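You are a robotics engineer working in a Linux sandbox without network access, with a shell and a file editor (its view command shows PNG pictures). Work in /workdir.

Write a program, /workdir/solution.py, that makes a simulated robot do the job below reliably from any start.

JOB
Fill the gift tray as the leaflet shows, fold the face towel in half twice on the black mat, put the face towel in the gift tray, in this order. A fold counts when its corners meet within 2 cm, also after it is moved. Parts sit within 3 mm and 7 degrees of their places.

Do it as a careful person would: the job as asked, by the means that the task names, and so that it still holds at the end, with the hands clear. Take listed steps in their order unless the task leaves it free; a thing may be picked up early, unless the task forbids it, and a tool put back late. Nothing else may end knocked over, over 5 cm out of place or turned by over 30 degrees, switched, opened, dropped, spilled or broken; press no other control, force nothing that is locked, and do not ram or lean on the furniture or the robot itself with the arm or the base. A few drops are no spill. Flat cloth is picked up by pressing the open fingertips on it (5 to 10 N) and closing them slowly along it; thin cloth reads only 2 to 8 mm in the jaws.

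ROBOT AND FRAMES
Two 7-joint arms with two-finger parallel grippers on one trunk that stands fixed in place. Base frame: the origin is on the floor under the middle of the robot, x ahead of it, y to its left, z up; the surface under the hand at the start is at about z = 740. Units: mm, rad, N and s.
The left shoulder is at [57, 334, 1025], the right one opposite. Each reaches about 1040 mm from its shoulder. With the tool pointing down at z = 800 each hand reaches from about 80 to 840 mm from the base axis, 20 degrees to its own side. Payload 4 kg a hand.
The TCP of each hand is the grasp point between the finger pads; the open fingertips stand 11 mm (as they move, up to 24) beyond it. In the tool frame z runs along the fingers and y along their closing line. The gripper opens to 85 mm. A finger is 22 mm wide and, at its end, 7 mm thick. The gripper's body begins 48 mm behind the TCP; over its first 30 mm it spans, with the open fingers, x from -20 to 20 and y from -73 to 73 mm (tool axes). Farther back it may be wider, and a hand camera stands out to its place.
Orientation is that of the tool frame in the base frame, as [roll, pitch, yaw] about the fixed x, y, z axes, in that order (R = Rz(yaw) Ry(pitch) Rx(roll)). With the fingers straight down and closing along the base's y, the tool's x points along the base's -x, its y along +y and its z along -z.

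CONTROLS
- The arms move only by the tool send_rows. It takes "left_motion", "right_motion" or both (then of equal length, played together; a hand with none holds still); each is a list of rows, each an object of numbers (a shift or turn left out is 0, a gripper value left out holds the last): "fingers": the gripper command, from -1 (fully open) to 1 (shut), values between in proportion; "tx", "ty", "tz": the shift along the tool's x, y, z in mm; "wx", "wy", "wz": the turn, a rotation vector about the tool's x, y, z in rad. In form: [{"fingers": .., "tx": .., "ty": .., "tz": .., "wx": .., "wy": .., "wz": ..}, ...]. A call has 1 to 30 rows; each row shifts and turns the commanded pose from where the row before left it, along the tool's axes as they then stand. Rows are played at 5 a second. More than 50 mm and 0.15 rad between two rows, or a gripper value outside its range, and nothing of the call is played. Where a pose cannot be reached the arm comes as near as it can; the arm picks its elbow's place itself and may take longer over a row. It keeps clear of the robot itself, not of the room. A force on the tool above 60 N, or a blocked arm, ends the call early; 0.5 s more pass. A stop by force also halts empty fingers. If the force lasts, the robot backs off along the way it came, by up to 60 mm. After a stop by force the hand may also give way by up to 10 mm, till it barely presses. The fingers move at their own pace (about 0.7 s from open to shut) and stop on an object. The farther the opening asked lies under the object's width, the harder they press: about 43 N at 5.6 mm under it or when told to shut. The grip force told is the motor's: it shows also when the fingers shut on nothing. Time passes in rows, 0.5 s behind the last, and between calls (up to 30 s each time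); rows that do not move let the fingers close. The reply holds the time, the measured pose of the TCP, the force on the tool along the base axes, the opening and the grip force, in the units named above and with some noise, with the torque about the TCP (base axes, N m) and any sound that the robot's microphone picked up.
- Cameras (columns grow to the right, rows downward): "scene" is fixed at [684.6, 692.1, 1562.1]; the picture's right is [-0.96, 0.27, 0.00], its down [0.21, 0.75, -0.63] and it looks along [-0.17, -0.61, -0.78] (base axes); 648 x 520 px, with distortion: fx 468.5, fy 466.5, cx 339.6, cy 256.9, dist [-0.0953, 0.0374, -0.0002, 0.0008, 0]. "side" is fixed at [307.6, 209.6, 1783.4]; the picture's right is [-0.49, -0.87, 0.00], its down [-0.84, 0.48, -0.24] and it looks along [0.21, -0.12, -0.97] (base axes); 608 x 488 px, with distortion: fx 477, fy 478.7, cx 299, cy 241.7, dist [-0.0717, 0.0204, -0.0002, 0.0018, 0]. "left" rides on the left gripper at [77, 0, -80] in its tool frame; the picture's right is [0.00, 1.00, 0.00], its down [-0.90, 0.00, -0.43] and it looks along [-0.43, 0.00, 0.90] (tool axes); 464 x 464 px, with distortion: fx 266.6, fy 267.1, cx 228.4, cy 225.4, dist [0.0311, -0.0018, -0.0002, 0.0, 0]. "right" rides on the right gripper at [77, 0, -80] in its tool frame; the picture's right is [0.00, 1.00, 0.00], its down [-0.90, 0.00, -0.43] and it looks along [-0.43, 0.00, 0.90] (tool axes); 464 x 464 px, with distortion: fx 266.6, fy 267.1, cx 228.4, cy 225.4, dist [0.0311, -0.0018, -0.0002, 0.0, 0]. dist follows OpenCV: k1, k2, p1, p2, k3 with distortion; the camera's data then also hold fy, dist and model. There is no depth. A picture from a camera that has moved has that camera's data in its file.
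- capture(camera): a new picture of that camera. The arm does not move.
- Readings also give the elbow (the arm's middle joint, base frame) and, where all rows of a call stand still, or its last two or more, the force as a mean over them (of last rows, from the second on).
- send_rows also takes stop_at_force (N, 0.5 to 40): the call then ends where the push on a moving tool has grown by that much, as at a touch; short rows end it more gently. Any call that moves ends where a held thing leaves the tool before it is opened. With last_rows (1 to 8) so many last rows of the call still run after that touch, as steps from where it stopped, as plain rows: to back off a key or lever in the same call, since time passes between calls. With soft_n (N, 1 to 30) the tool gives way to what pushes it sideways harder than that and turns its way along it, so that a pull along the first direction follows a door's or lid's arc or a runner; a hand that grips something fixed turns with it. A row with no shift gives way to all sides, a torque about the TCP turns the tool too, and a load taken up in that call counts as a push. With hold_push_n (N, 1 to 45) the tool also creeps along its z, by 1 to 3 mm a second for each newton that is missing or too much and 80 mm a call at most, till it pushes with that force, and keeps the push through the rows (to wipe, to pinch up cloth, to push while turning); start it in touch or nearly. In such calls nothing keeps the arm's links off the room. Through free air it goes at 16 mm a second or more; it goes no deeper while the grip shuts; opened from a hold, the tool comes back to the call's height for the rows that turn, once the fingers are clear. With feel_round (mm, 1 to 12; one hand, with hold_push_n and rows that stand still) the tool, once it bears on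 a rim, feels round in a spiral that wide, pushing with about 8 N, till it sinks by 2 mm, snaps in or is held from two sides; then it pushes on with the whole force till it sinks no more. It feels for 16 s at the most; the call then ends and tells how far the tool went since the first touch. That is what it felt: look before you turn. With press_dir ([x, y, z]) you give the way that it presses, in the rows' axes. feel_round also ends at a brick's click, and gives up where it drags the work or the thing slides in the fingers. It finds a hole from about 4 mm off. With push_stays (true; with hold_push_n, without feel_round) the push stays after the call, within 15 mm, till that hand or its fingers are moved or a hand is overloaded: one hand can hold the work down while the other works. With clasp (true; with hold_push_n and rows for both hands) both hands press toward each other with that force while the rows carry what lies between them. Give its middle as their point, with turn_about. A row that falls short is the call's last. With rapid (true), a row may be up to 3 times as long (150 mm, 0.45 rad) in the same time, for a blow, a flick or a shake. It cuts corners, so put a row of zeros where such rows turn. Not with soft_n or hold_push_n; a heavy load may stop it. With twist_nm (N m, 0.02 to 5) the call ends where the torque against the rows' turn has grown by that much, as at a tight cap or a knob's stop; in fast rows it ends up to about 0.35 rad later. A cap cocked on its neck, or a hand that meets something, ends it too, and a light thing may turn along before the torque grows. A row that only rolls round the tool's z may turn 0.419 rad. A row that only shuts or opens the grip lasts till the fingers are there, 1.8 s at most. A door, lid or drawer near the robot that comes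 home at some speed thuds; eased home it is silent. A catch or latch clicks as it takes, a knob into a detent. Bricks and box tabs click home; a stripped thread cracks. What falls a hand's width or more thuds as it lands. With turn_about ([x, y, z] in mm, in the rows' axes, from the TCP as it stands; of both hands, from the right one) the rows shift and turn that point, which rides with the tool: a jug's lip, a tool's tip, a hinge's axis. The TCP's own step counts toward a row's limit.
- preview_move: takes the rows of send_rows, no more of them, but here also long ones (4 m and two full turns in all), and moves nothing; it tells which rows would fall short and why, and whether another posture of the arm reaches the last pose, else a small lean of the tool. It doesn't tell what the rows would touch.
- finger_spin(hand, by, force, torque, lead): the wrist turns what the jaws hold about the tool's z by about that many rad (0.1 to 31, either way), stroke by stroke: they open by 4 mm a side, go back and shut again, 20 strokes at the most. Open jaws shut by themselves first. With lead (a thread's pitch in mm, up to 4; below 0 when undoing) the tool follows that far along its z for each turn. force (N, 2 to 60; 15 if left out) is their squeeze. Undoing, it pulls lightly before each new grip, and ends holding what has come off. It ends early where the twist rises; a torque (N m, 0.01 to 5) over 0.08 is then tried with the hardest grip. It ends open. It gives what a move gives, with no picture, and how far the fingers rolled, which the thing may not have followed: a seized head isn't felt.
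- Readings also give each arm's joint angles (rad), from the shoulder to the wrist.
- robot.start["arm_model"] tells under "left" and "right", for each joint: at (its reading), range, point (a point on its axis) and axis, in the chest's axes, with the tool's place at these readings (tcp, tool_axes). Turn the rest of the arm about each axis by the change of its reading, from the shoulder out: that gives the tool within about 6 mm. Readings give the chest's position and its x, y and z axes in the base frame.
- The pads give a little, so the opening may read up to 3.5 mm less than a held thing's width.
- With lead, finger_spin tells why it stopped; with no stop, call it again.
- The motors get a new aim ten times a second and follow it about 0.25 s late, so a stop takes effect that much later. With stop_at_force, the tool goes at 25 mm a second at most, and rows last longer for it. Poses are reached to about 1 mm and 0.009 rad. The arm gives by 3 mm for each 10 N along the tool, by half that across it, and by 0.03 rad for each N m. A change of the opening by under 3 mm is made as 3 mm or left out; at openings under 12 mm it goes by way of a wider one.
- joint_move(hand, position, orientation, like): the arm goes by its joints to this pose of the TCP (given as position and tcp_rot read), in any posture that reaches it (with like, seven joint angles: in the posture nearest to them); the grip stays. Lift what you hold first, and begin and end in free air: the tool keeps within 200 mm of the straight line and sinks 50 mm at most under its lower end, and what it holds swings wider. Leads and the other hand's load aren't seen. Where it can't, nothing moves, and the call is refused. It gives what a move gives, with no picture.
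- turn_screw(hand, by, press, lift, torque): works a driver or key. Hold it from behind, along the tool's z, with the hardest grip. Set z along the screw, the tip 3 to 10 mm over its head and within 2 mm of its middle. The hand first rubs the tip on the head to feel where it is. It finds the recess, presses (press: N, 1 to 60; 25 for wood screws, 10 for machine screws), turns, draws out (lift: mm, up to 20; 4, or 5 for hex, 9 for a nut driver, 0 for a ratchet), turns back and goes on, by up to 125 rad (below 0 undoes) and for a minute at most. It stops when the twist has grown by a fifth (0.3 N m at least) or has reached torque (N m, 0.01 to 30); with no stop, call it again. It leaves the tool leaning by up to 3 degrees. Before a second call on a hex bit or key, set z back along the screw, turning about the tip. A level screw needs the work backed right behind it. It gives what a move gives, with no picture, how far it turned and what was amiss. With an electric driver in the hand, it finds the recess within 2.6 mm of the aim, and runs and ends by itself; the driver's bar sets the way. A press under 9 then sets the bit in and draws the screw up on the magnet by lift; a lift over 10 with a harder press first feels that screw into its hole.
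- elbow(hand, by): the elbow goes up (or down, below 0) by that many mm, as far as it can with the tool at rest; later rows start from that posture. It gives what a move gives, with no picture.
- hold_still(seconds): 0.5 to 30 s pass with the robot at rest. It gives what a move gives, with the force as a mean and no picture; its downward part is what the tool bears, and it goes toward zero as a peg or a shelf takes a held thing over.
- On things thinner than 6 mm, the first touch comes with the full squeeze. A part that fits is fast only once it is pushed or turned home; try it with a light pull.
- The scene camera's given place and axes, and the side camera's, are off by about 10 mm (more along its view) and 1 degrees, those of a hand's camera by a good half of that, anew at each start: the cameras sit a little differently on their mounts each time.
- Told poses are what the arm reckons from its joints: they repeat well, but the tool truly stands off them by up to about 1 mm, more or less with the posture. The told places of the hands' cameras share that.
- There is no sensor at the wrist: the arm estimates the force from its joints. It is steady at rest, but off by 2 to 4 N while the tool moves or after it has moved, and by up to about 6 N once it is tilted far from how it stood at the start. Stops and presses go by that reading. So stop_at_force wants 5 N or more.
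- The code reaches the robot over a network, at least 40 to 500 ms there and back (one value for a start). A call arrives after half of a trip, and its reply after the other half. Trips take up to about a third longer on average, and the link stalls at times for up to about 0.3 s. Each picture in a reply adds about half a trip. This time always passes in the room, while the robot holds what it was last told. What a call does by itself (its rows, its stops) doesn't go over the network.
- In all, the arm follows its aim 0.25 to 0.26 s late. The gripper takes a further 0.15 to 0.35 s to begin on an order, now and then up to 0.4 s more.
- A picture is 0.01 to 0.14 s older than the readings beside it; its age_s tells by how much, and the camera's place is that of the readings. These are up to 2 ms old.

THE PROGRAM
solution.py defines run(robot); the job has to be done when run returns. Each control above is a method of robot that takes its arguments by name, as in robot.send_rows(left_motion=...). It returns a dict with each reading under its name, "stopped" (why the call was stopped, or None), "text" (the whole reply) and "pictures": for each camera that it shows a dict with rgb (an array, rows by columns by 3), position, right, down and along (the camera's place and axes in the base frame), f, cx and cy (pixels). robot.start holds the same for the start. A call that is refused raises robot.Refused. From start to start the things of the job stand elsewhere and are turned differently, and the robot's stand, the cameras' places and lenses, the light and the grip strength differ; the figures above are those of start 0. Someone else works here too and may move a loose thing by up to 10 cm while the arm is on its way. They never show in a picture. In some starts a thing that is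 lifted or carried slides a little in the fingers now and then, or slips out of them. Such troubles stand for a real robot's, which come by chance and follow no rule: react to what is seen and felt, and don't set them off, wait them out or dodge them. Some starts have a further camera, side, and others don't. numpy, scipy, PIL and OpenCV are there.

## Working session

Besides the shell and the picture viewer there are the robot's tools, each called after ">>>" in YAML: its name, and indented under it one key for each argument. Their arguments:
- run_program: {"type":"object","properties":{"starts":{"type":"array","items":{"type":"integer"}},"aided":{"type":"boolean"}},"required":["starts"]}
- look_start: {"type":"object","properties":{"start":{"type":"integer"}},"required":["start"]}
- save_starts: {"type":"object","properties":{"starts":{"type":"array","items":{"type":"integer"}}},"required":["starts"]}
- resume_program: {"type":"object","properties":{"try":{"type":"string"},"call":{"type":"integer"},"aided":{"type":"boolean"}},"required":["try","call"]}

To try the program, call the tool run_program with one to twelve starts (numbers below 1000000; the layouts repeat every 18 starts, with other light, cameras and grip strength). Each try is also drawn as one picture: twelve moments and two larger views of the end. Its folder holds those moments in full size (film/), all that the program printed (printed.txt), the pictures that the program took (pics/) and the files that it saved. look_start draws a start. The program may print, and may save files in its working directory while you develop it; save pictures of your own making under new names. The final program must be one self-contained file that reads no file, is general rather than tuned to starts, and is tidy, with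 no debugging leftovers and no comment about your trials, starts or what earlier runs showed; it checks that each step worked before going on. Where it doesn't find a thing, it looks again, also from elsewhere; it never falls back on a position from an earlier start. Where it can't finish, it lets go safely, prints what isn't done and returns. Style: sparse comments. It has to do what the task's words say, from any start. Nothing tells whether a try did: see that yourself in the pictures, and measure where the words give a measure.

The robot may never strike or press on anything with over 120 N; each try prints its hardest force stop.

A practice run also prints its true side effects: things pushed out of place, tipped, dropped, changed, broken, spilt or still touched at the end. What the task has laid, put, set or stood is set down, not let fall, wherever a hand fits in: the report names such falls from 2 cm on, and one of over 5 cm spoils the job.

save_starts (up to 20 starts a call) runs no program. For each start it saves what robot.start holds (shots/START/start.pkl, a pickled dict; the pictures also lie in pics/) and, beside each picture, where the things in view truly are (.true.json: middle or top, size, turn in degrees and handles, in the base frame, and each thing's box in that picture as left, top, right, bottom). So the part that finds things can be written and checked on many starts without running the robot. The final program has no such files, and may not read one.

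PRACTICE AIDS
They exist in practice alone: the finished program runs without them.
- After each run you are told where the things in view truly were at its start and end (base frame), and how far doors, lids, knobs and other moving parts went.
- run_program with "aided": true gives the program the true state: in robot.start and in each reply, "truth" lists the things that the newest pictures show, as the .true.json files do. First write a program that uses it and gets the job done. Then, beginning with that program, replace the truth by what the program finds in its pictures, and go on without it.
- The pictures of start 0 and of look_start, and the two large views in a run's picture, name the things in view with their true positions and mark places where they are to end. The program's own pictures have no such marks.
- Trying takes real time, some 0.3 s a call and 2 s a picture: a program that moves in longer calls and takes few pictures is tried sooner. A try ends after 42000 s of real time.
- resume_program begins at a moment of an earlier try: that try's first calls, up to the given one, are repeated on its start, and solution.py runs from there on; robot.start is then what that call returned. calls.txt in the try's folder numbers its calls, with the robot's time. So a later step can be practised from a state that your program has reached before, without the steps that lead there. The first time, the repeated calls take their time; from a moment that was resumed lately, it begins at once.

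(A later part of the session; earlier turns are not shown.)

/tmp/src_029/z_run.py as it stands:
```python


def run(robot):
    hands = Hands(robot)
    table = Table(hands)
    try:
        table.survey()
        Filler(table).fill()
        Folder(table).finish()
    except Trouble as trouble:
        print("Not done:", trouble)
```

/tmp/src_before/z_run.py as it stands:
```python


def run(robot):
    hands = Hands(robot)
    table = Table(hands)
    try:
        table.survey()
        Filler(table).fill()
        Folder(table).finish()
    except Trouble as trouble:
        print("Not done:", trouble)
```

```bash
cd /workdir && cat src/i_fold.py src/z_run.py
```

```text
# ---------------------------------------------------------------- folding the towel

HELD_WIDTH = {"left": 130.0, "right": 126.5}    # folded once, as each hand sees it while it holds the edge
LEAD = 10.0         # of the upper layer in the first fold: half of what the inner layers gain in the second
UNROLL = 41.0       # how far beyond the fingers a held edge comes to lie
PINCH_LINE = 52.0   # of the second fold's pinch, from the open side
# After each fold, the lengths and widths that the towel has if its corners meet.
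FOLDED_SIZE = {1: ((345, 372), (118, 134)), 2: ((170, 195), (118, 137))}
CARRY = {"line": 36.0, "depth": 22.0, "opening": 60.0, "tilt": 0.28, "swing": -0.09, "push": 7}


def arc(start, end, height):
    return [raised(start + (end - start) * (1 - np.cos(angle)) / 2, height * np.sin(angle))
            for angle in np.linspace(0.5, PI, 8)]


class Folder:
    def __init__(self, table):
        self.table, self.hands, self.cloth = table, table.hands, Cloth(table)
        self.spreader = Spreader(self.cloth)
        self.folds, self.place = 0, None

    def finish(self):
        self.table.refresh()
        self.table.cloth = np.zeros((0, 2))
        for _ in range(30):
            try:
                if self.advance():
                    return
            except Trouble as trouble:
                print("face towel:", trouble)
                insist(self.cloth.let_go)
        raise Trouble("the face towel does not come to lie folded in the tray")

    def advance(self):
        """Take the towel one step on. True once it lies folded in the tray."""
        if self.folds == 0:
            return self.first_fold(self.spreader.spread())
        if self.folds == 1:
            return self.second_fold(self.inspect("left"))
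        self.table.find_tray_again()
        packet = self.inspect("right")
        if box_gap(self.table.tray, TRAY_SIZE, packet.centre) > 0:
            return self.put_in_tray(packet)
        log("   out of bay", box_gap(self.bay(), BAY_SIZE, packet.points).max(), to_local(self.bay(), flat(packet.box(), 750))[:, :2].round().tolist())  #D
        if box_gap(self.bay(), BAY_SIZE, packet.points).max() > 12:
            self.folds = 0
            raise Trouble("it hangs over the tray's rim")
        return True

    def bay(self):
        return np.r_[to_base(self.table.tray, (BAY_X, 0, -BAY_DEPTH)), self.table.tray[3:]]

    def inspect(self, side):
        """The towel's outline, if it is as it should be after the folds made so far."""
        folds, self.folds = self.folds, 0
        for _ in range(2):
            outline = self.cloth.overview(self.place + (40, 0), 1010, 742 + 8 * folds, side)
            near, self.place = norm(outline.centre - self.place) < 40, outline.centre
            if near and outline.seen.all():
                break
        ways, size = outline.axes()
        short, long = ways[np.argsort(size)]
        length = outline.width(outline.centre, long)
        widths = [outline.width(outline.centre + end * (length / 2 - 35) * long, short) for end in (-1, 1)]
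        log(("", "STRIP", "PACKET")[folds], size, length, np.array(widths), outline.area / np.prod(size), layers(folds, outline))  #D
        (shortest, longest), (narrowest, widest) = FOLDED_SIZE[folds]
        if not (shortest < length < longest and all(narrowest < width < widest for width in widths)
                and outline.area > 0.87 * np.prod(size)):
            raise Trouble("its corners do not meet")
        self.folds = folds
        return outline

    def creep(self, sides, back, miss_of):
        """Bring the held edge on until it is where it belongs, or comes no nearer."""
        misses = np.nan_to_num([miss_of(side) for side in sides])
        for _ in range(3):
            log("   creep", misses, *[self.hands.pose(side)[:2] for side in sides], towel_truth())  #D
            if misses.max() < 3.5:
                return
            here = {side: self.hands.pose(side) for side in sides}
            there = {side: shifted(here[side], -miss * back) for side, miss in zip(sides, np.clip(misses, 0, 30))}
            self.cloth.sweep([{side: raised((here[side] + there[side]) / 2, 16) for side in sides}, there], 8)
            seen = np.array([miss_of(side) for side in sides])
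            misses = np.where(np.isnan(seen), misses / 2, seen * (seen < 0.7 * misses))

    def first_fold(self, outline):
        """Bring the far corners onto the near ones."""
        cloth, hands = self.cloth, self.hands
        (back, left), _ = outline.axes()
        note_order()  #D
        for side, xy in zip(SIDES, outline.box()[[2, 1]]):
            cloth.take_corner(side, outline.corner_near(xy, 22), -SIGN[side] * left)
        left = unit(hands.pose("left")[:2] - hands.pose("right")[:2])
        back = -across(left)
        taut = {side: shifted(at_height(hands.pose(side), PINCH_Z + 13), 10 * back) for side in SIDES}
        cloth.move(taut, 8)
        cloth.move({side: arc(q, shifted(q, (UNROLL + 42 - TOWEL_SHORT) * back - LEAD * left), 78) for side, q in taut.items()}, 15)

        def miss(side):
            line = hands.pose(side)[:2] - 18 * SIGN[side] * left
            return 2 * (cloth.outline(side, self.table.floor_at(line) + 4).width(line, back) - HELD_WIDTH[side])

        self.creep(SIDES, back, miss)
        self.folds, self.place = 1, (hands.pose("left")[:2] + hands.pose("right")[:2]) / 2 + 25 * back
        log("folding", hands.pose("left")[:3], hands.pose("right")[:3])  #D
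        cloth.release(*SIDES)

    def second_fold(self, strip):
        """Bring the left end onto the right one."""
        cloth, hands = self.cloth, self.hands
        (back, left), _ = strip.axes()
        lower, upper = (strip.square_corner(xy, (way, -back)) for xy, way in zip(strip.box()[[0, 3]], (-left, left)))
        cloth.pinch("left", Pinch(upper + PINCH_LINE * back - 16 * left, -back, 44.0, 2, -0.1 * left))
        log("   ends", lower, upper, towel_truth())  #D

        # Drawing it a little to the left leaves room for a hand between it and the gifts.
        room = min(part.gap(q, flat(lower + 40 * back + 14 * left, q[2] + 20)) for part, q in self.table.places.items())
        pull = np.clip(80 - room, 4, 30) * left
        start, lower = shifted(raised(hands.pose("left"), 8), pull), lower + 14 * left + pull

        def path():
            return arc(start, pose(lower + PINCH_LINE * back + (UNROLL + 13) * left, PINCH_Z + 26, start[3]), 108)

        def miss(side):
            return cloth.outline(side, 749).reach(hands.pose(side)[:2] - 20 * heading(start[3]), -left) - UNROLL - 5

        self.folds = 0
        cloth.move({"left": [start] + path()[:5]}, 18)
        guess = lower  #D
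        lower = cloth.outline("left").square_corner(lower, (-left, -back))
        log("   lower corner", guess, lower, towel_truth())  #D
        cloth.move({"left": path()[5:]}, 15)
        self.creep(["left"], left, miss)
        log("folding", hands.pose("left")[:3])  #D
        self.folds, self.place = 2, hands.pose("left")[:2] + 50 * left + 12 * back
        cloth.release("left", towards=-left)

    def over_bay(self, turn, ahead=0.0, height=0.0, tilt=0.0):
        """The right hand's pose over where the towel's corners are to lie, turned by `turn` from the tray."""
        bay = self.bay()
        way = bay[3] + CARRY["swing"]
        place = to_base(bay, (-50, 24, height + 32))
        near = azimuth("right", bay) - np.mean(WRIST_TURN)
        return pose(place[:2] + ahead * heading(way), place[2], near + wrap(way + turn - near), tilt * heading(way))

    def put_in_tray(self, packet):
        """Take the towel by its four corners and lay it in the bay, the closed end towards the gifts."""
        cloth, hands, table = self.cloth, self.hands, self.table
        (back, left), _ = packet.axes()
        corner = packet.square_corner(packet.box()[0], (-left, -back))
        pinch = Pinch(corner + CARRY["line"] * back + CARRY["depth"] * left, -back, CARRY["opening"], 4, CARRY["tilt"] * left)

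        def awkward(q):
            laid = self.over_bay(q[3] - angle_of(left))
            roll = abs(laid[3] - azimuth("right", laid) + np.mean(WRIST_TURN))
            return 100 * max(roll - 2.3, 0) + max(8 - table.border_gap(to_base(laid, gripper_points(60))).min(), 0)

        q = cheapest((cost + awkward(q), q) for cost, q in cloth.pinch_poses("right", pinch))[1]
        self.folds, turn = 0, q[3] - angle_of(left)
        cloth.pinch("right", pinch, q)
        log("   pinched", towel_truth(hands) and layers())  #D
        start = hands.pose("right")
        cloth.move({"right": [shifted(raised(start, 136 * np.sin(angle)), 95 * (1 - np.cos(angle)) * left)
                              for angle in (0.4, 0.8, 1.2)] + [shifted(raised(start, 260), 110 * left)]}, 20)
        for stop in ((110, 260, 0.2), (30, 300), (-50, 300)):
            cloth.move({"right": self.over_bay(turn, *stop)}, 25, slack=80)
            if table.follow_tray(cloth.look_past("right"), least_share=0.48):
                break
        else:
            raise Trouble("the tray is not where it was")
        log("   hanging", hands.width("right"), layers())  #D
        way = ((110, 260, 0.2), (134, 158, 0.2), (95, 124, 0.2), (52, 82, 0.2), (14, 40, 0.05), (0, 18, 0.05))
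        cloth.move({"right": [self.over_bay(turn, *stop) for stop in way]}, 14)
        cloth.move({"right": self.over_bay(turn, 0, -12, 0.05)}, 4, stop_at_force=5)
        log("   laid", hands.pose("right") - self.over_bay(turn), hands.width("right"), towel_truth(hands) and layers())  #D
        cloth.release_stack("right", heading(self.bay()[3]))
        self.folds, self.place = 2, self.bay()[:2]


def run(robot):
    table = Table(Hands(robot))
    filler, folder = Filler(table), Folder(table)
    steps = [("find the mat and the gift tray", table.survey),
             ("fill the gift tray", filler.fill),
             ("fold the face towel twice and put it in the gift tray", folder.finish),
             ("see that the gifts still sit in their pockets", filler.fill)]
    for done, (_, step) in enumerate(steps):
        try:
            step()
        except Trouble as trouble:
            print(f"Stopped: {trouble}. Not done: {'; '.join(name for name, _ in steps[done:])}.")
            return
    print("Done.")
```

```bash
cd /workdir && cat src/a_head.py src/d_hands.py src/g_cloth.py
```

```text
"""Fill the gift tray, fold the face towel twice on the mat and lay it in the tray.

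Lengths are in mm and angles in rad, in the base frame unless a comment says otherwise.
"""
from contextlib import suppress
from copy import copy
from dataclasses import dataclass, replace
from itertools import permutations, product

import cv2
import numpy as np
from scipy.ndimage import gaussian_filter1d, maximum_filter1d
from scipy.optimize import least_squares
from scipy.spatial.transform import Rotation

PI = np.pi
SIDES = ("left", "right")
SIGN = {"left": 1, "right": -1}
OTHER = {"left": "right", "right": "left"}

TABLE_Z = 740.0
MAT_Z = 742.0
MAT_SIZE = (340.0, 430.0)

# Tray frame: origin in the middle of its top, x towards the pockets.
TRAY_SIZE = (305.5, 192.0)
TRAY_HEIGHT = 30.0
BAY_X, BAY_SIZE = -31.8, (230.0, 181.7)
BAY_DEPTH = 25.0
POCKET_X, POCKET_DEPTH = 117.8, 17.5


class Trouble(Exception):
    """A step that could not be done."""


class Slip(Trouble):
    """The held thing has left the fingers."""


class Unseen(Trouble):
    """A thing is not in the picture."""


def insist(action, *arguments):
    for _ in range(2):
        with suppress(Trouble):
            return action(*arguments)
    return action(*arguments)


# ---------------------------------------------------------------- geometry

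def unit(v):
    v = np.asarray(v, float)
    return v / (np.linalg.norm(v, axis=-1, keepdims=True) + 1e-12)


def norm(v):
    return np.linalg.norm(v, axis=-1)


def heading(angle):
    return np.stack([np.cos(angle), np.sin(angle)], -1)


def angle_of(v):
    return np.arctan2(v[..., 1], v[..., 0])


def across(v):
    return np.stack([-v[..., 1], v[..., 0]], -1)


def wrap(angle, period=2 * PI):
    return (angle + period / 2) % period - period / 2


def pose(xy, z, yaw=0.0, tilt=(0.0, 0.0)):
    """Place, yaw about the vertical, then a tilt that swings the lower end towards `tilt`."""
    return np.array([xy[0], xy[1], z, yaw, tilt[0], tilt[1]], float)


def turn_of(q):
    return (Rotation.from_rotvec([q[5], -q[4], 0]) * Rotation.from_rotvec([0, 0, q[3]])).as_matrix()


def pose_of(place, turn, near_yaw=0.0):
    tilt = -unit(turn[:2, 2]) * np.arccos(np.clip(turn[2, 2], -1, 1))
    x_axis = Rotation.from_rotvec([-tilt[1], tilt[0], 0]).apply(turn[:, 0])
    return np.r_[place, near_yaw + wrap(angle_of(x_axis) - near_yaw), tilt]


def to_base(q, points):
    return np.asarray(points, float) @ turn_of(q).T + q[:3]


def to_local(q, points):
    return (np.asarray(points, float) - q[:3]) @ turn_of(q)


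def carried(q, hand, new_hand):
    """The pose of a held thing after the hand has moved."""
    turn = turn_of(new_hand) @ turn_of(hand).T
    return pose_of(new_hand[:3] + turn @ (q[:3] - hand[:3]), turn @ turn_of(q))


def raised(q, by):
    return q + [0, 0, by, 0, 0, 0]


def shifted(q, xy):
    return q + np.r_[xy, 0, 0, 0, 0]


def at_height(q, z):
    return raised(q, z - q[2])


def flat(xy, z=0.0):
    xy = np.asarray(xy, float)
    return np.concatenate([xy, np.broadcast_to(z, xy.shape[:-1])[..., None]], -1)


def rectangle(size, centre=(0, 0), step=6.0, inset=3.0):
    """Points along a rectangle's sides, with their outward normals."""
    points, normals = [], []
    for axis, side in product((0, 1), (1, -1)):
        half = size[1 - axis] / 2 - inset
        normal = np.eye(2)[axis] * side
        along = np.linspace(-half, half, max(3, int(2 * half / step)))
        points.append(centre + normal * size[axis] / 2 + np.outer(along, across(normal)))
        normals.append(np.tile(normal, (len(along), 1)))
    return np.vstack(points), np.vstack(normals)


def circle(diameter, centre=(0, 0), count=28):
    normals = heading(np.arange(count) * 2 * PI / count)
    return centre + normals * diameter / 2, normals


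def box_gap(q, size, xy):
    """Distance of points outside a level rectangle; below 0 inside."""
    ahead = heading(q[3])
    offset = np.asarray(xy, float) - q[:2]
    over = np.abs(np.stack([offset @ ahead, offset @ across(ahead)], -1)) - np.divide(size, 2)
    return norm(np.maximum(over, 0)) + np.minimum(over.max(-1), 0)


# ---------------------------------------------------------------- hands

# A hand's pose has z pointing back along the tool, the jaws closing along y and the camera towards -x.
TOOL_AXES = np.diag([-1.0, 1.0, -1.0])
ROW_KEYS = ("tx", "ty", "tz", "wx", "wy", "wz")
WRIST_LENGTH, NEAREST, REACH = 309.5, 265.0, 724.0
WRIST_TURN = (0.1, 5.55)
OPEN = 85.0


def shoulder(side):
    return np.array([60.0, 330.0 * SIGN[side], 1025.0])


def azimuth(side, place):
    return angle_of(np.asarray(place)[:2] - shoulder(side)[:2])


def stretch(side, q):
    return norm(to_base(q, (0, 0, WRIST_LENGTH)) - shoulder(side))


def leaned(side, q):
    """The pose, leaned outwards or inwards as far as it takes to reach it."""
    q = np.array(q, float)
    while not NEAREST < stretch(side, q) < REACH and norm(q[4:]) < 1.1:
        q[4:] += 0.01 * heading(azimuth(side, q)) * np.sign(stretch(side, q) - REACH + 1)
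    return q


def wrist_yaws(side, place, yaw, period=2 * PI):
    """The yaws equal to this one that the wrist can take up at that place."""
    low, high = WRIST_TURN
    start = azimuth(side, place)
    return start + SIGN[side] * np.arange((SIGN[side] * (yaw - start) - low) % period + low, high, period)


def nearest_yaw(side, place, yaw):
    start = azimuth(side, place)
    return start + SIGN[side] * np.clip(SIGN[side] * (yaw - start), *WRIST_TURN)


def tip_length(opening):
    """How far the fingertips stand beyond the TCP."""
    return np.sqrt(57.15 ** 2 - (opening / 2 - 5) ** 2) - 33.15


def gripper_points(opening):
    half, tip = opening / 2, tip_length(opening)
    slices = [(-tip, 11, half + 7), (15 - tip, 11, half + 10), (35 - tip, 12, half + 16), (30, 18, half / 2 + 44)]
    points = [(x * a, y * b, z) for z, x, outer in slices for y in (half, outer) for a in (-1, 0, 1) for b in (-1, 1)]
    points += product((-22, 22), (-70, -45, -20, 0, 20, 45, 70), (48, 75))
    points += product((-100, -77, -55), (-22, 0, 22), (58, 100))
    return np.vstack([points] + [flat(circle(width, count=12)[0], z) for width, z in ((100, 85), (110, 130), (170, 180))])


class Hands:
    def __init__(self, robot):
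        self.robot, self.readings = robot, robot.start
        self.mount = {side: np.zeros(6) for side in SIDES}

    def read(self, side, name):
        return np.array(self.readings[f"{side}_{name}"], float)

    def width(self, side):
        return float(self.read(side, "grip_width"))

    def holds(self, side):
        return self.width(side) > 1.5 and self.read(side, "grip_force") > 3

    def pose(self, side):
        place = self.read(side, "position")
        turn = Rotation.from_euler("xyz", self.read(side, "tcp_rot")).as_matrix() @ TOOL_AXES
        roll = 2.9 - self.read(side, "joint angles")[6]
        return pose_of(place, turn, azimuth(side, place) + SIGN[side] * roll)

    def rows(self, side, path, widths):
        rows = []
        for before, after in zip([self.pose(side)] + path, path):
            axes = turn_of(before) @ TOOL_AXES
            turn = Rotation.from_matrix(axes.T @ turn_of(after) @ TOOL_AXES).as_rotvec()
            rows.append(dict(zip(ROW_KEYS, np.r_[(after[:3] - before[:3]) @ axes, turn].tolist())))
        if widths is not None:
            for row, width in zip(rows, np.broadcast_to(widths, len(rows))):
                row["fingers"] = float(np.clip(1 - 2 * width / OPEN, -1, 1))
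        return rows

    def play(self, paths, widths=None, slack=15.0, **options):
        """Follow lists of poses together. True if a touch ended the move."""
        count = max(map(len, paths.values()))
        rows = {side: self.rows(side, path, (widths or {}).get(side)) for side, path in paths.items()}
        for first in range(0, count, 30):
            motions = {f"{side}_motion": rows[side][first:first + 30] for side in paths}
            try:
                self.readings = self.robot.send_rows(**motions, **options)
            except self.robot.Refused as refusal:
                raise Trouble(refusal) from None
            log_call(self, paths, min(first + 30, count) - 1, options)  #D
            stopped = self.readings["stopped"]
            if stopped and "left the tool" in stopped:
                raise Slip("it slipped out of the fingers")
            if stopped and "stop_at_force" in options:
                return True
            if stopped and "feel_round" not in options:
                raise Trouble(stopped)
            for side, path in paths.items():
                miss = norm(self.pose(side)[:3] - path[min(first + 30, count) - 1][:3])
                if miss > slack and "hold_push_n" not in options:
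                    raise Trouble(f"the {side} hand fell short of its aim")
        return False

    def paths(self, goals, step):
        """Straight lines through each hand's poses, which the hands pass at the same times."""
        paths = {side: [self.pose(side)] for side in goals}
        stops = {side: np.reshape(goals[side], (-1, 6)) for side in goals}
        for leg in range(max(map(len, stops.values()))):
            gaps = {side: leaned(side, poses[min(leg, len(poses) - 1)]) - paths[side][-1] for side, poses in stops.items()}
            count = 1 + int(max(max(norm(gap[:3]) / step, (abs(gap[3]) + norm(gap[4:])) / 0.135) for gap in gaps.values()))
            for side, gap in gaps.items():
                paths[side] += list(paths[side][-1] + np.outer(np.arange(1, count + 1) / count, gap))
        return {side: path[1:] + path[-1:] for side, path in paths.items()}

    def move(self, goals, widths=None, step=42.0, **options):
        return self.play(self.paths(goals, step), widths, **options)

    def travel(self, goals, height, widths=None, slack=15.0):
        """Go to each hand's goal, no lower than `height` on the way across."""
        here = {side: self.pose(side) for side in goals}
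        legs = [{side: at_height(q, max(q[2], height)) for side, q in ends.items()} for ends in (here, goals)] + [goals]
        if all(q[2] > height - 2 for q in goals.values()):
            del legs[1]
        if all(q[2] > height - 2 for q in here.values()):
            del legs[0]
        self.move({side: [leg[side] for leg in legs] for side in goals}, widths, slack=slack)

    def settle(self, side, goal):
        for _ in range(3):
            miss = goal - self.pose(side)
            if norm(miss[:2]) < 0.4 and abs(miss[2]) < 1.5 and norm(miss[3:]) < 0.008:
                break
            self.move({side: goal - 0.35 * np.clip(miss, -1, 1) * [1, 1, 1, 0, 0, 0]}, step=15)

    def grip(self, widths, count=1, **options):
        ramps = {side: np.linspace(self.width(side), width, count + 1)[1:] for side, width in widths.items()}
        self.play({side: [self.pose(side)] * count for side in widths}, ramps, **options)

    def look(self, side):
        reply = self.robot.capture(camera=side)
        log_capture(self, side, reply)  #D
        return View(reply["pictures"][side], self.mount[side], self.width(side))


# ---------------------------------------------------------------- the towel in pictures

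TOWEL_SHORT, TOWEL_LONG = 250.0, 350.0
CLOTH_Z = 746.0


@dataclass(frozen=True)
class Corner:
    place: np.ndarray
    inward: np.ndarray
    flaw: float     # 0 for a sharp right angle with straight sides, over 4 for a poor one
    angle: float = PI / 2
    held_by: str = None


def towel_image(view):
    """0 to 1: how much of each pixel is towel."""
    yellow, chroma = view.tint(*TOWEL_TINT), view.sat * view.val
    usual = np.median(chroma[yellow > 0.9]) if (yellow > 0.9).any() else 1.0
    not_wood = band(1 - view.rgb[..., 2] / (view.rgb[..., 1] + 1e-3), 0.32, 9, 0.06)
    return band(view.hue, *TOWEL_TINT[:2], 4) * np.minimum(chroma / min(0.8 * usual, 0.3), not_wood)


class Outline:
    """The towel's outline on the plane at z, counterclockwise, a point to every 2 mm."""

    def __init__(self, view, centre, z=CLOTH_Z):
        self.view, self.z = view, z
        grid = Grid(np.subtract(centre, 400), np.add(centre, 400), 1.6)
        towel, seen = grid.plan([view], towel_image, z)
        contours = cv2.findContours((towel > 0.5).astype(np.uint8), cv2.RETR_EXTERNAL, cv2.CHAIN_APPROX_NONE)[0]
        cells = max(contours, key=cv2.contourArea, default=np.zeros((1, 1, 2), np.int32))
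        self.area = cv2.contourArea(cells) * grid.cell ** 2
        if self.area < 2500:
            raise Unseen("it is not to be seen")
        cells = cells[::-1 if cv2.contourArea(cells, True) < 0 else 1, 0]
        ring = gaussian_filter1d(grid.low + cells * grid.cell, 1.2, axis=0, mode="wrap")
        run = np.r_[0, np.cumsum(norm(np.diff(ring, axis=0)))]
        self.points = np.stack([np.interp(np.arange(0, run[-1], 2.0), run, column) for column in ring.T], -1)
        seen = cv2.erode(seen.astype(np.uint8), np.ones((5, 5)))
        self.seen = sample(seen.astype(np.float32), grid.cells(self.points)) > 0.99
        self.centre = self.points.mean(0)

    def corners(self):
        points, count = self.points, len(self.points)
        back, ahead = (unit(np.roll(points, shift, 0) - points) for shift in (9, -9))
        sharpness = np.where(np.sum(across(ahead) * back, 1) > 0, np.sum(back * ahead, 1), -1)
        found = []
        for i in np.flatnonzero((sharpness == maximum_filter1d(sharpness, 17, mode="wrap")) & (sharpness > -0.75)):
            arms = [(i + sense * np.arange(4, 21)) % count for sense in (-1, 1)]
            if not self.seen[i]:
                continue
            middles = [points[arm].mean(0) for arm in arms]
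            ways = [unit(points[arm[9:]].mean(0) - points[arm[:8]].mean(0)) for arm in arms]
            bent = sum(np.std(points[arm] @ across(way)) for arm, way in zip(arms, ways))
            angle = np.arccos(np.clip(ways[0] @ ways[1], -1, 1))
            normals = across(np.array(ways))
            meet = np.linalg.lstsq(normals, np.sum(normals * middles, 1), rcond=0.1)[0]
            blunt = norm(meet - points[i])
            inward = unit(middles[0] + middles[1] - 2 * points[i]) if blunt > 6 else unit(ways[0] + ways[1])
            found.append(Corner(meet if blunt < 6 else points[i] - inward, inward,
                                abs(angle - PI / 2) / 0.17 + bent / 0.7 + max(blunt - 2, 0) / 1.5, angle))
        return sorted(found, key=lambda corner: corner.flaw)

    def corner_near(self, xy, within):
        near = [corner for corner in self.corners() if norm(corner.place - xy) < within]
        return min(near, key=lambda corner: corner.flaw + norm(corner.place - xy) * 4 / within, default=None)

    def edge_share(self, start, end):
        """How much of the way between two places runs along an edge of the cloth that is in view."""
        way = unit(end - start)
        along, aside = np.arange(40, norm(end - start) - 40, 3.0), np.arange(-16, 16.1, 1.0)
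        uv = self.view.project(flat(start + along[:, None, None] * way + aside[:, None] * across(way), self.z + 3))
        shade = gaussian_filter1d(np.log(sample(self.view.rgb, uv).sum(-1) + 0.1), 1.5, axis=0)
        slope = np.abs(shade[:, 3:] - shade[:, :-3])
        seen = sample(self.view.clear, uv).min(1) > 0.99
        total = 0 * slope[0]
        for row in np.minimum(slope[seen] / 0.1, 1):
            total = np.maximum(total, maximum_filter1d(total, 3) - 0.3) + row
        return total.max() / max(seen.sum(), 40)

    def box(self):
        """The four corners of the smallest rectangle round it: near right, far right, far left, near left."""
        corners = cv2.boxPoints(cv2.minAreaRect(self.points.astype(np.float32))).astype(float)
        return corners[np.argsort(angle_of(corners - corners.mean(0)))]

    def axes(self):
        """The directions of its box, away from the robot and to the left, and its size along them."""
        box = self.box()
        sides = np.array([box[1] - box[0], box[3] - box[0]])
        return unit(sides), norm(sides)

    def reach(self, origin, way, within=12.0):
        """How far the cloth reaches from a place in a direction; NaN if its edge there is not in view."""
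        offsets = self.points[self.seen] - origin
        ahead = offsets[np.abs(offsets @ across(way)) < within] @ way
        ahead = ahead[ahead > max(ahead.max(initial=0) - 8, 10)]
        return np.median(ahead) if len(ahead) > 3 else np.nan

    def width(self, origin, way):
        return self.reach(origin, way) + self.reach(origin, -way)

    def square_corner(self, near, ways):
        """Where two edges meet near a place, given the directions in which they face."""
        inside = near - 36 * np.sum(ways, 0)
        misses = np.nan_to_num([self.reach(inside, way, 14) - 36 for way in ways])
        return near + (misses * (np.abs(misses) < 25)) @ np.array(ways)
```

```bash
cd /workdir && cat dev/x_c3.py dev/x_state.py dev/debug.py dev/x_cycle.py dev/mk.sh
```

```text
import os as _os
RUN = int(_os.path.basename(_os.getcwd()).split("_")[0]) if "start" in _os.getcwd() else 0


def seen(cloth, tag, watcher="left"):
    cloth.hands.look(watcher)
    q = cloth.hands.pose("right")
    log(tag, q[:3], q[4:], cloth.hands.width("right"), cloth.hands.read("right", "ft_force"), layers())


def order_now():
    c = np.array(_D["truth"]["face towel"]["own_corners"])
    i = int(c[:, 2].argmin())
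    _D["order"] = [i, i ^ 1, i ^ 2, i ^ 3]


def v0(cloth, corner, back, left):
    hands = cloth.hands
    pinch = Pinch(corner + 36 * back + 22 * left, -back, 60.0, 4, 0.28 * left)
    q = cloth.pinch_pose("right", pinch)[1]
    hands.travel({"right": raised(q, 48)}, 880, {"right": 60.0})
    hands.move({"right": raised(q, -14)}, step=4, stop_at_force=5)
    seen(cloth, "touch")
    for w, n in ((42, 5), (28, 4), (0, 7)):
        hands.grip({"right": w}, n, hold_push_n=7)
        seen(cloth, "closing")
    cloth.trail["right"] = 0
    start = hands.pose("right")
    cloth.move({"right": raised(start, 20)}, 10)
    seen(cloth, "lifted")
    over = lambda x, z, tilt=0.28: pose(start[:2] + x * left, start[2] + z, start[3], tilt * left)
    cloth.move({"right": [over(95 * (1 - np.cos(a)), 136 * np.sin(a)) for a in (0.4, 0.8, 1.2)] + [over(110, 260)]}, 20)
    way = ((110, 260, 0.2), (134, 158, 0.2), (95, 124, 0.2), (52, 82, 0.2), (14, 40, 0.05), (0, 18, 0.05))
    cloth.move({"right": [over(*stop) for stop in way]}, 14)
    seen(cloth, "over")
    cloth.move({"right": over(0, -12, 0.05)}, 4, stop_at_force=5)
    hands.play({"right": [hands.pose("right")] * 7}, hold_push_n=7)
    seen(cloth, "laid")
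    del cloth.trail["right"]
    for end in (28, 44, 62):
        q, widths = hands.pose("right"), np.linspace(hands.width("right"), end, 6)
        sense = np.sign(turn_of(q)[:2, 1] @ left)
        tips = to_base(q, np.stack([0 * widths, sense * widths / 2, -tip_length(widths)], -1))
        hands.play({"right": [q + np.r_[tips[0] - tip, 0, 0, 0] for tip in tips[1:]]}, {"right": widths[1:]}, hold_push_n=6)
        seen(cloth, "opening")
    hands.move({"right": raised(hands.pose("right"), 32)}, step=8)
    seen(cloth, "released")


def run(robot):
    hands, table = restored(robot)
    cloth = Cloth(table)
    place = hands.pose("left")[:2] + (12, 80)
    for test in TESTS[RUN % len(TESTS)]:
        packet = cloth.overview(place + (40, 0), 1010, 758, "right")
        if "order" not in _D:
            order_now()
        place = packet.centre
        (back, left), size = packet.axes()
        corner = packet.square_corner(packet.box()[0], (-left, -back))
        log("TEST", test[0].__name__, test[1:], corner, size, layers())
        hands.travel({"right": pose(corner + (60, -80), 950, -1.5)}, 950, slack=80)
        hands.travel({"left": hand_at(np.r_[corner + (-105, 45), 822], -0.15, 1.0)}, 900, {"left": OPEN}, 80)
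        test[0](cloth, corner, back, left, *test[1:])
        hands.travel({"right": pose(corner + (60, -80), 950, -1.5)}, 950, slack=80)


TESTS = [[(v0,), (v0,)]]


def restored(robot):
    hands = Hands(robot)
    _take_truth(robot.start)
    for side, mount in {'left': [3.7661254070726677, 5.229456843288414, 0.0726117387864615, -0.009184255899285593, -0.008646810184552827, -0.0009035611939359004], 'right': [3.042113482398296, 2.242539267847649, -4.851147431365017, -0.0029938346377892753, -0.004020230834522994, 0.0030062543643921873]}.items():
        hands.mount[side][:] = mount
    table = Table(hands)
    table.mat, table.tray, table.filled = np.array([574.96, 79.25, 742.0, 0.0, -0.0, -0.0]), np.array([579.34, -205.88, 771.5, 3.48, 0.0, 0.01]), list(PARTS)
    table.places = {part: table.pocket(part) for part in PARTS}
    return hands, table

# ---- development logging
import time as _time, json as _json
np.set_printoptions(precision=2, suppress=True, linewidth=250)
_D = {"truth": {}, "t": 0, "n": 0, "f": None, "t0": _time.time()}


def log(*a):
    if _D["f"] is None:
        _D["f"] = open("log.txt", "w") if not _D.get("offline") else __import__("sys").stdout
    print(f"{_D['t']:6.1f}", *[round(float(x), 2) if isinstance(x, (float, np.floating)) else x for x in a], file=_D["f"], flush=True)


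def _take_truth(reply):
    _D["t"] = reply.get("t", _D["t"])
    for t in reply.get("truth", []) or []:
        _D["truth"][t["name"] + ("_top" if "top" in t else "")] = t


def log_call(hands, paths, k, options):
    r = hands.readings
    _D["n"] += 1
    _take_truth(r)
    with open("moves.txt", "a") as f:
        for s, p in paths.items():
            print(_D["n"], r["t"], s, hands.pose(s), "miss", hands.pose(s) - p[k], "w", r[s + "_grip_width"], r[s + "_grip_force"], "F", r[s + "_ft_force"], "j7", r[s + "_joint angles"][6], options, (r["stopped"] or "")[:90], file=f)
    if r["stopped"] and "as was asked" not in r["stopped"]:
        log("STOP", r["stopped"][:200])
    for l in r["text"].split("\n"):
        if any(w in l.lower() for w in ("sound", "thud", "fell short", "short", "click")):
            log("TEXT", l[:250])


def log_capture(hands, side, reply):
    _D["n"] += 1
    _take_truth(reply)
    with open("shots.jsonl", "a") as f:
        print(_json.dumps({"n": _D["n"], "t": _D["t"], "side": side, "mount": hands.mount[side].tolist(), "hand": hands.pose(side).tolist(), "width": hands.width(side), "truth": _D["truth"]}), file=f)


def error(part, q):
    t = _D["truth"].get(part.name)
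    if t is None or q is None:
        return ""
    e = to_base(q, (0, 0, part.height / 2)) - t["centre"]
    return f"err {e.round(1)} tilt {t['tilt']}" + (f" dyaw {np.rad2deg(wrap(q[3] - np.deg2rad(t['yaw']) - PI / 2, PI)):.1f}" if part.box else "")


_print = print
def print(*a, **k):
    if "file" not in k:
        log("PRINT", *a)
    _print(*a, **k)


def tray_error(q):
    T = _D["truth"]
    if "gift tray" not in T or q is None:
        return ""
    t = T["gift tray"]
    return f"err {(q[:3] - t['centre'] - [0, 0, 15]).round(1)} {np.rad2deg(wrap(q[3] - np.deg2rad(t['yaw']) - PI / 2, PI)):.1f}"


def in_hand(view, part, q, hand):
    f, share = fit_part([view], part, q, (0.5, 0.5, 4, 0.01, 0.01, 0.01))
    return to_local(hand, f[:3]) - to_local(hand, q[:3]), share, error(part, q)


def test_drop(filler, side, part):
    pass


def towel_truth(hands=None):
    if hands is not None:
        r = hands.robot.capture(camera="scene")
        _take_truth(r)
        with open("shots.jsonl", "a") as f:
            print(_json.dumps({"n": 0, "t": _D["t"], "side": "scene", "mount": [0] * 6, "hand": [0] * 6, "width": 85, "truth": _D["truth"]}), file=f)
    t = _D["truth"].get("face towel")
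    if t is None:
        return ""
    c = np.array(t["own_corners"])
    return f"TRUE {c.astype(int).tolist()} open {t['lies_open']} top {t['top_z']} sides {norm(c - np.roll(c, -1, 0)).round().astype(int).tolist()}".replace(", ", ",")


def corner_truth(corner):
    t = _D["truth"].get("face towel")
    if t is None:
        return ""
    c = np.array(t["own_corners"])
    i = norm(c[:, :2] - corner.place).argmin()
    return f"nearest {'ABCD'[i]} off {(corner.place - c[i, :2]).round()} z {c[i, 2]}"


Corner.__repr__ = lambda c: f"<{c.place[0]:.0f},{c.place[1]:.0f} @{np.rad2deg(angle_of(c.inward)):.0f} f{c.flaw:.1f}>"


def side_look(towel, side, xy, yaw, z=850, lean=0.6):
    """dev: an oblique picture of the cloth at xy"""
    q = hand_at(np.r_[np.asarray(xy) - 150 * heading(yaw), z], nearest_yaw(side, xy, yaw), lean)
    towel.hands.travel({side: q}, 900, {side: OPEN}, 80)
    towel.hands.look(side)
    towel.hands.move({side: at_height(q, 950) * [1, 1, 1, 1, 0, 0]}, slack=80)


def fold_truth():
    t = _D["truth"].get("face towel")
    if t is None:
        return ""
    c = np.array(t["own_corners"])
    d = norm(c[:, None, :2] - c[None, :, :2])
    return f"AB {d[0,1]:.0f} CD {d[2,3]:.0f} AD {d[0,3]:.0f} BC {d[1,2]:.0f} AC {d[0,2]:.0f} BD {d[1,3]:.0f} B-A {(c[1]-c[0]).astype(int)} C-D {(c[2]-c[3]).astype(int)} D-A {(c[3]-c[0]).astype(int)}"


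def layers(folds=None, outline=None):
    """dev: corners relative to the bottom layer's, bottom to top, in the packet's axes (back, left)"""
    t = _D["truth"].get("face towel")
    if t is None:
        return ""
    c = np.array(t["own_corners"])
    if folds == 1 or "order" not in _D:
        order = _D.get("flat_order", [0, 1, 2, 3])
        _D["order"] = order
    c = c[_D["order"]]
    axes = np.eye(2)
    if outline is not None:
        ways, size = outline.axes()
        left = ways[size.argmax()]
        left = left * np.sign((outline.centre - c[0, :2]) @ left)
        axes = np.array([-across(left), left])
    rel = lambda p, o: "(%d %d %d)" % tuple(np.round(np.r_[axes @ (p - o)[:2], (p - o)[2]]))
    if folds == 1:
        return f"R {rel(c[1], c[0])} L {rel(c[2], c[3])}"
    d = norm(c[:, None, :2] - c[None, :, :2])
    return f"{c[0].astype(int)} " + " ".join(rel(p, c[0]) for p in c[1:]) + f" MAX {d.max():.0f}"


def note_order():
    t = _D["truth"].get("face towel")
    if t is not None:
        c = np.array(t["own_corners"])[:, :2]
        _D["flat_order"] = list(np.argsort(angle_of(c - c.mean(0))))

import os as _os
START = int(_os.getcwd().split("start")[-1]) if "start" in _os.getcwd() else 0
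VARIANTS = [{}]
BASE = dict(CARRY)
CYCLES, CAP = 4, 1300


def _finish(self):
    self.table.refresh()
    self.table.cloth = np.zeros((0, 2))
    t0, cycle = _D["t"], 0
    while cycle < CYCLES and (_D["t"] < t0 + CAP or self.folds) and _D["t"] < t0 + CAP + 300:
        CARRY.update(BASE | VARIANTS[(START + cycle) % len(VARIANTS)])
        try:
            if self.advance():
                log("DONE variant", (START + cycle) % len(VARIANTS))
                if cycle == 0:
                    self.table.check_pockets()
                    log("POCKETS", len(self.table.filled))
                cycle, self.folds = cycle + 1, 0
        except Trouble as trouble:
            print("face towel:", trouble)
            insist(self.cloth.let_go)


Folder.finish = _finish
#!/bin/bash
# mk.sh [extra files]: development build;  mk.sh final: clean build
cd /workdir
if [ "$1" = final ]; then cat src/*.py | grep -v '#D$' > solution.py; else cat src/*.py dev/debug.py "$@" > solution.py; fi
python -m py_compile solution.py && rm -rf __pycache__
```

```bash
cd /workdir && sed -i 's/hand_at(np.r_\[corner + (-105, 45), 822\], -0.15, 1.0)/hand_at(np.r_[corner + (-70, 40), 850], -0.15, 0.95)/' dev/x_c3.py && grep -n "hand_at" dev/x_c3.py && dev/mk.sh dev/x_state.py dev/x_c3.py && echo ok
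```

```text
64:        hands.travel({"left": hand_at(np.r_[corner + (-70, 40), 850], -0.15, 0.95)}, 900, {"left": OPEN}, 80)
ok
```

>>> resume_program:
  try: "030_start23"
  call: 280
  aided: true

```text
start 23: the program ran to its end; ended at 638 s after 62 calls; force stops 0; side effects: none; picture: runs/031_start23/film.png
truly, at the start (base frame, mm): gift tray middle [580.0, -205.0, 756.0], turned 109.0 degrees; face cream jar middle [484.0, 408.0, 762.0], turned 98.0 degrees; serum bottle middle [702.0, 334.0, 784.0], turned -96.0 degrees; wrapped soap middle [603.0, 354.0, 765.0], turned -63.0 degrees; lip balm middle [546.0, 332.0, 773.0], turned 15.0 degrees; roll-on perfume middle [678.0, 385.0, 780.0], turned 13.0 degrees; face towel middle [546.0, 150.0, 760.0], its own corners [[470.0, 143.0, 745.0], [538.0, 49.0, 746.0], [664.0, 240.0, 745.0], [439.0, 163.0, 769.0]], 31% lying open; black mat top [575.0, 80.0, 742.0], turned 90.0 degrees; gift tray top [610.0, -194.0, 746.0], turned -71.0 degrees; saddle hook middle [506.0, 485.0, 771.0], turned -90.0 degrees; rack post middle [655.0, 505.0, 818.0], turned 90.0 degrees; saddle hook middle [506.0, 530.0, 771.0], turned -90.0 degrees; hook holder middle [528.0, 530.0, 760.0], turned -90.0 degrees; saddle hook middle [506.0, 575.0, 771.0], turned -90.0 degrees; rack post middle [655.0, 575.0, 818.0], turned 90.0 degrees
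truly, at the end (base frame, mm): gift tray middle [579.0, -205.0, 756.0], turned 109.0 degrees; face cream jar middle [490.0, -308.0, 774.0], turned 57.0 degrees; serum bottle middle [443.0, -175.0, 798.0], turned -135.0 degrees; wrapped soap middle [465.0, -237.0, 778.0], turned -70.0 degrees; lip balm middle [475.0, -266.0, 786.0], turned -24.0 degrees; roll-on perfume middle [454.0, -207.0, 793.0], turned -28.0 degrees; face towel middle [514.0, 8.0, 755.0], its own corners [[463.0, -75.0, 745.0], [470.0, -83.0, 746.0], [468.0, -82.0, 754.0], [467.0, -72.0, 772.0]], 26% lying open; black mat top [575.0, 80.0, 742.0], turned 90.0 degrees; gift tray top [610.0, -194.0, 746.0], turned -71.0 degrees; yellow nail polish middle [506.0, -455.0, 774.0], turned -90.0 degrees; blue nail polish middle [572.0, -455.0, 774.0], turned -90.0 degrees; lipstick cap middle [440.0, -455.0, 760.0], turned 90.0 degrees; beige foundation bottle middle [638.0, -455.0, 776.0], turned -90.0 degrees; cream foundation bottle middle [704.0, -455.0, 776.0], turned -90.0 degrees; lipstick cap middle [506.0, -520.0, 760.0], turned 90.0 degrees; teal nail polish middle [572.0, -520.0, 774.0], turned -90.0 degrees
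```

```bash
cd /workdir && cat runs/031_start23/log.txt | cut -c1-200; cat dev/t_raw.py; ls runs/031_start23/pics | head -40
```

```text
 530.1 overview 22959.36 [[454, -39], [585, -39], [586, 143], [455, 144]] [<457,144 @-45 f0.5>, <456,-37 @45 f2.7>, <586,138 @-139 f2.8>, <585,-33 @139 f3.2>] TRUE [[459,-32,745],[459,-33,752],[457,-3
 530.1 TEST v0 () [453.77 -38.56] [131.39 182.7 ] [459 -32 745] (0 -1 7) (-2 -5 12) (-5 11 23) MAX 16
 545.9 touch [489.9 -23.3 769.9] [0.   0.28] 60.1 [-0.6  0.2  0.7] [459 -32 745] (0 -1 7) (-2 -5 13) (-5 11 23) MAX 16
 548.1 closing [491.3 -22.1 770.6] [0.   0.28] 40.3 [ 0.1 -0.9  6.3] [462 -37 745] (1 0 10) (-1 -3 16) (-6 13 26) MAX 17
 549.8 closing [491.  -19.  771.3] [0.   0.29] 27.7 [-0.8  2.5  8.1] [468 -36 745] (-3 1 7) (-7 6 35) (-11 27 38) MAX 29
 553.9 closing [490.9 -19.1 775.6] [0.01 0.29] 9.9 [-1.2  5.1 10.1] [471 -32 746] (2 0 6) (-3 3 42) (-14 17 39) MAX 23
 555.3 lifted [490.  -23.3 789.1] [-0.    0.28] 8.9 [ 0.  -0.1 -1. ] [472 -37 756] (0 2 9) (-5 5 46) (-15 18 43) MAX 23
 565.3 over [491.9 -18.8 794.2] [0.01 0.05] 8.9 [-1.   0.1  0.8] [475 -40 763] (-2 4 11) (-6 15 45) (-17 28 40) MAX 33
 569.0 laid [492.2 -18.6 781.9] [0.01 0.05] 8.9 [-0.8 -1.1  6.7] [478 -41 752] (-4 5 9) (-9 16 43) (-19 26 38) MAX 32
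 570.6 opening [492.1 -26.6 778.2] [0.01 0.06] 28.1 [-1.   2.8  3.5] [471 -52 745] (-4 6 16) (-11 22 41) (-9 35 43) MAX 36
 572.2 opening [492.1 -34.8 775.2] [0.01 0.05] 44.9 [0.1 1.1 4.9] [465 -53 745] (-1 -4 11) (-3 1 24) (-2 15 34) MAX 19
 573.8 opening [492.  -43.4 770.5] [0.   0.06] 62.7 [-0.7  1.5  4.6] [464 -52 745] (0 -5 6) (-2 -2 18) (-1 12 31) MAX 17
 575.7 released [492.  -43.2 800.6] [0.   0.05] 62.4 [ 0.4 -0.8 -1.8] [462 -54 745] (2 -7 4) (0 -5 14) (-1 6 27) MAX 13
 588.2 overview 23281.92 [[449, -69], [588, -63], [581, 121], [442, 116]] [<461,-61 @49 f1.6>, <449,117 @-47 f1.7>, <581,110 @-137 f3.3>, <588,-51 @148 f7.0>] TRUE [[462,-54,745],[464,-61,749],[462,-5
 588.2 TEST v0 () [458.07 -61.9 ] [139.08 184.88] [462 -54 745] (2 -7 4) (0 -5 14) (-1 6 27) MAX 13
 603.7 touch [493.9 -45.3 769.8] [-0.01  0.28] 60.4 [-0.6  1.2  0.6] [462 -54 745] (2 -7 4) (0 -5 14) (-1 6 27) MAX 13
 605.5 closing [494.2 -44.  770.6] [-0.01  0.28] 41.9 [1.2 0.4 7.1] [461 -58 745] (4 -4 4) (3 -4 22) (2 9 31) MAX 13
 607.9 closing [494.6 -41.1 771.2] [-0.01  0.29] 27.7 [-0.3  1.3  7.6] [468 -59 745] (1 1 6) (-3 3 27) (-5 22 39) MAX 23
 611.3 closing [494.6 -41.  773.7] [-0.01  0.29] 10.9 [-0.8  3.2  9. ] [473 -55 745] (-2 1 9) (-5 -1 27) (-6 25 42) MAX 26
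 612.7 lifted [493.5 -44.2 789. ] [-0.01  0.28] 10.6 [-0.9  0.3 -1.4] [471 -58 760] (-1 2 9) (-4 -1 27) (-4 25 43) MAX 26
 622.5 over [494.7 -42.5 792.2] [0.   0.05] 9.9 [0.  0.5 0.4] [474 -66 764] (-3 7 10) (-3 6 29) (-5 38 38) MAX 38
 626.2 laid [495.6 -40.7 777.5] [0.   0.05] 9.9 [-3.  -1.1  7.7] [476 -65 747] (-3 8 12) (-4 7 31) (-6 38 40) MAX 38
 627.9 opening [496.6 -48.5 776.8] [-0.    0.05] 28.7 [-0.8  2.   5. ] [470 -74 745] (1 6 12) (-4 10 34) (-1 29 43) MAX 29
 630.1 opening [496.5 -56.6 774.4] [0.   0.06] 45.2 [0.1 1.4 5.1] [467 -74 746] (2 -5 10) (0 -2 18) (4 11 34) MAX 16
 631.7 opening [497.1 -64.6 770.4] [0.   0.06] 62.7 [0.5 0.7 4.4] [466 -74 746] (4 -7 3) (1 -4 13) (4 8 30) MAX 15
 633.6 released [496.3 -65.2 800.2] [-0.    0.05] 62.0 [0.  0.8 0.1] [463 -75 745] (7 -8 1) (5 -7 9) (4 3 27) MAX 11
# t_raw.py RUN 'python index list or slice' : raw pictures, scene ones cropped on the towel
exec(open('/workdir/dev/lab.py').read())
size=int(os.environ.get('SZ',300)); cols=int(os.environ.get('COLS',5)); crop=int(os.environ.get('CROP',170))
ims=[]
for arg in sys.argv[1:]:
    run,_,sel=arg.partition(':')
    S=shots(run); only=os.environ.get('ONLY')
    if only: S=[s for s in S if s['side'][0] in only]
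    if sel: S=eval(f'[S[i] for i in [{sel}]]') if ':' not in sel else eval(f'S[{sel}]')
    for s in S:
        im=cv2.imread(s['file'])
        if s['side']=='scene':
            v=View(pic(s['file']),np.zeros(6)); uv=v.project(np.array(s['truth']['face towel']['centre']))
            im=cv2.getRectSubPix(im,(crop,crop),tuple(map(float,uv)))
        else: im=rot(im)
        ims.append(tag(cv2.resize(im,(size,size),interpolation=cv2.INTER_AREA if im.shape[0]>size else cv2.INTER_CUBIC),f"{s['t']:.0f}{s['side'][0]}"))
sheet(ims,cols); print(len(ims))
326_right.json
326_right.png
332_left.json
332_left.png
334_left.json
334_left.png
336_left.json
336_left.png
338_left.json
338_left.png
340_left.json
340_left.png
344_left.json
344_left.png
347_left.json
347_left.png
349_left.json
349_left.png
351_left.json
351_left.png
353_left.json
353_left.png
355_left.json
355_left.png
359_right.json
359_right.png
365_left.json
365_left.png
367_left.json
367_left.png
369_left.json
369_left.png
371_left.json
371_left.png
373_left.json
373_left.png
376_left.json
376_left.png
379_left.json
379_left.png
```

```bash
cd /workdir && ONLY=l SZ=400 COLS=4 python dev/t_raw.py 031_start23:0:12
```

```text
12
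```

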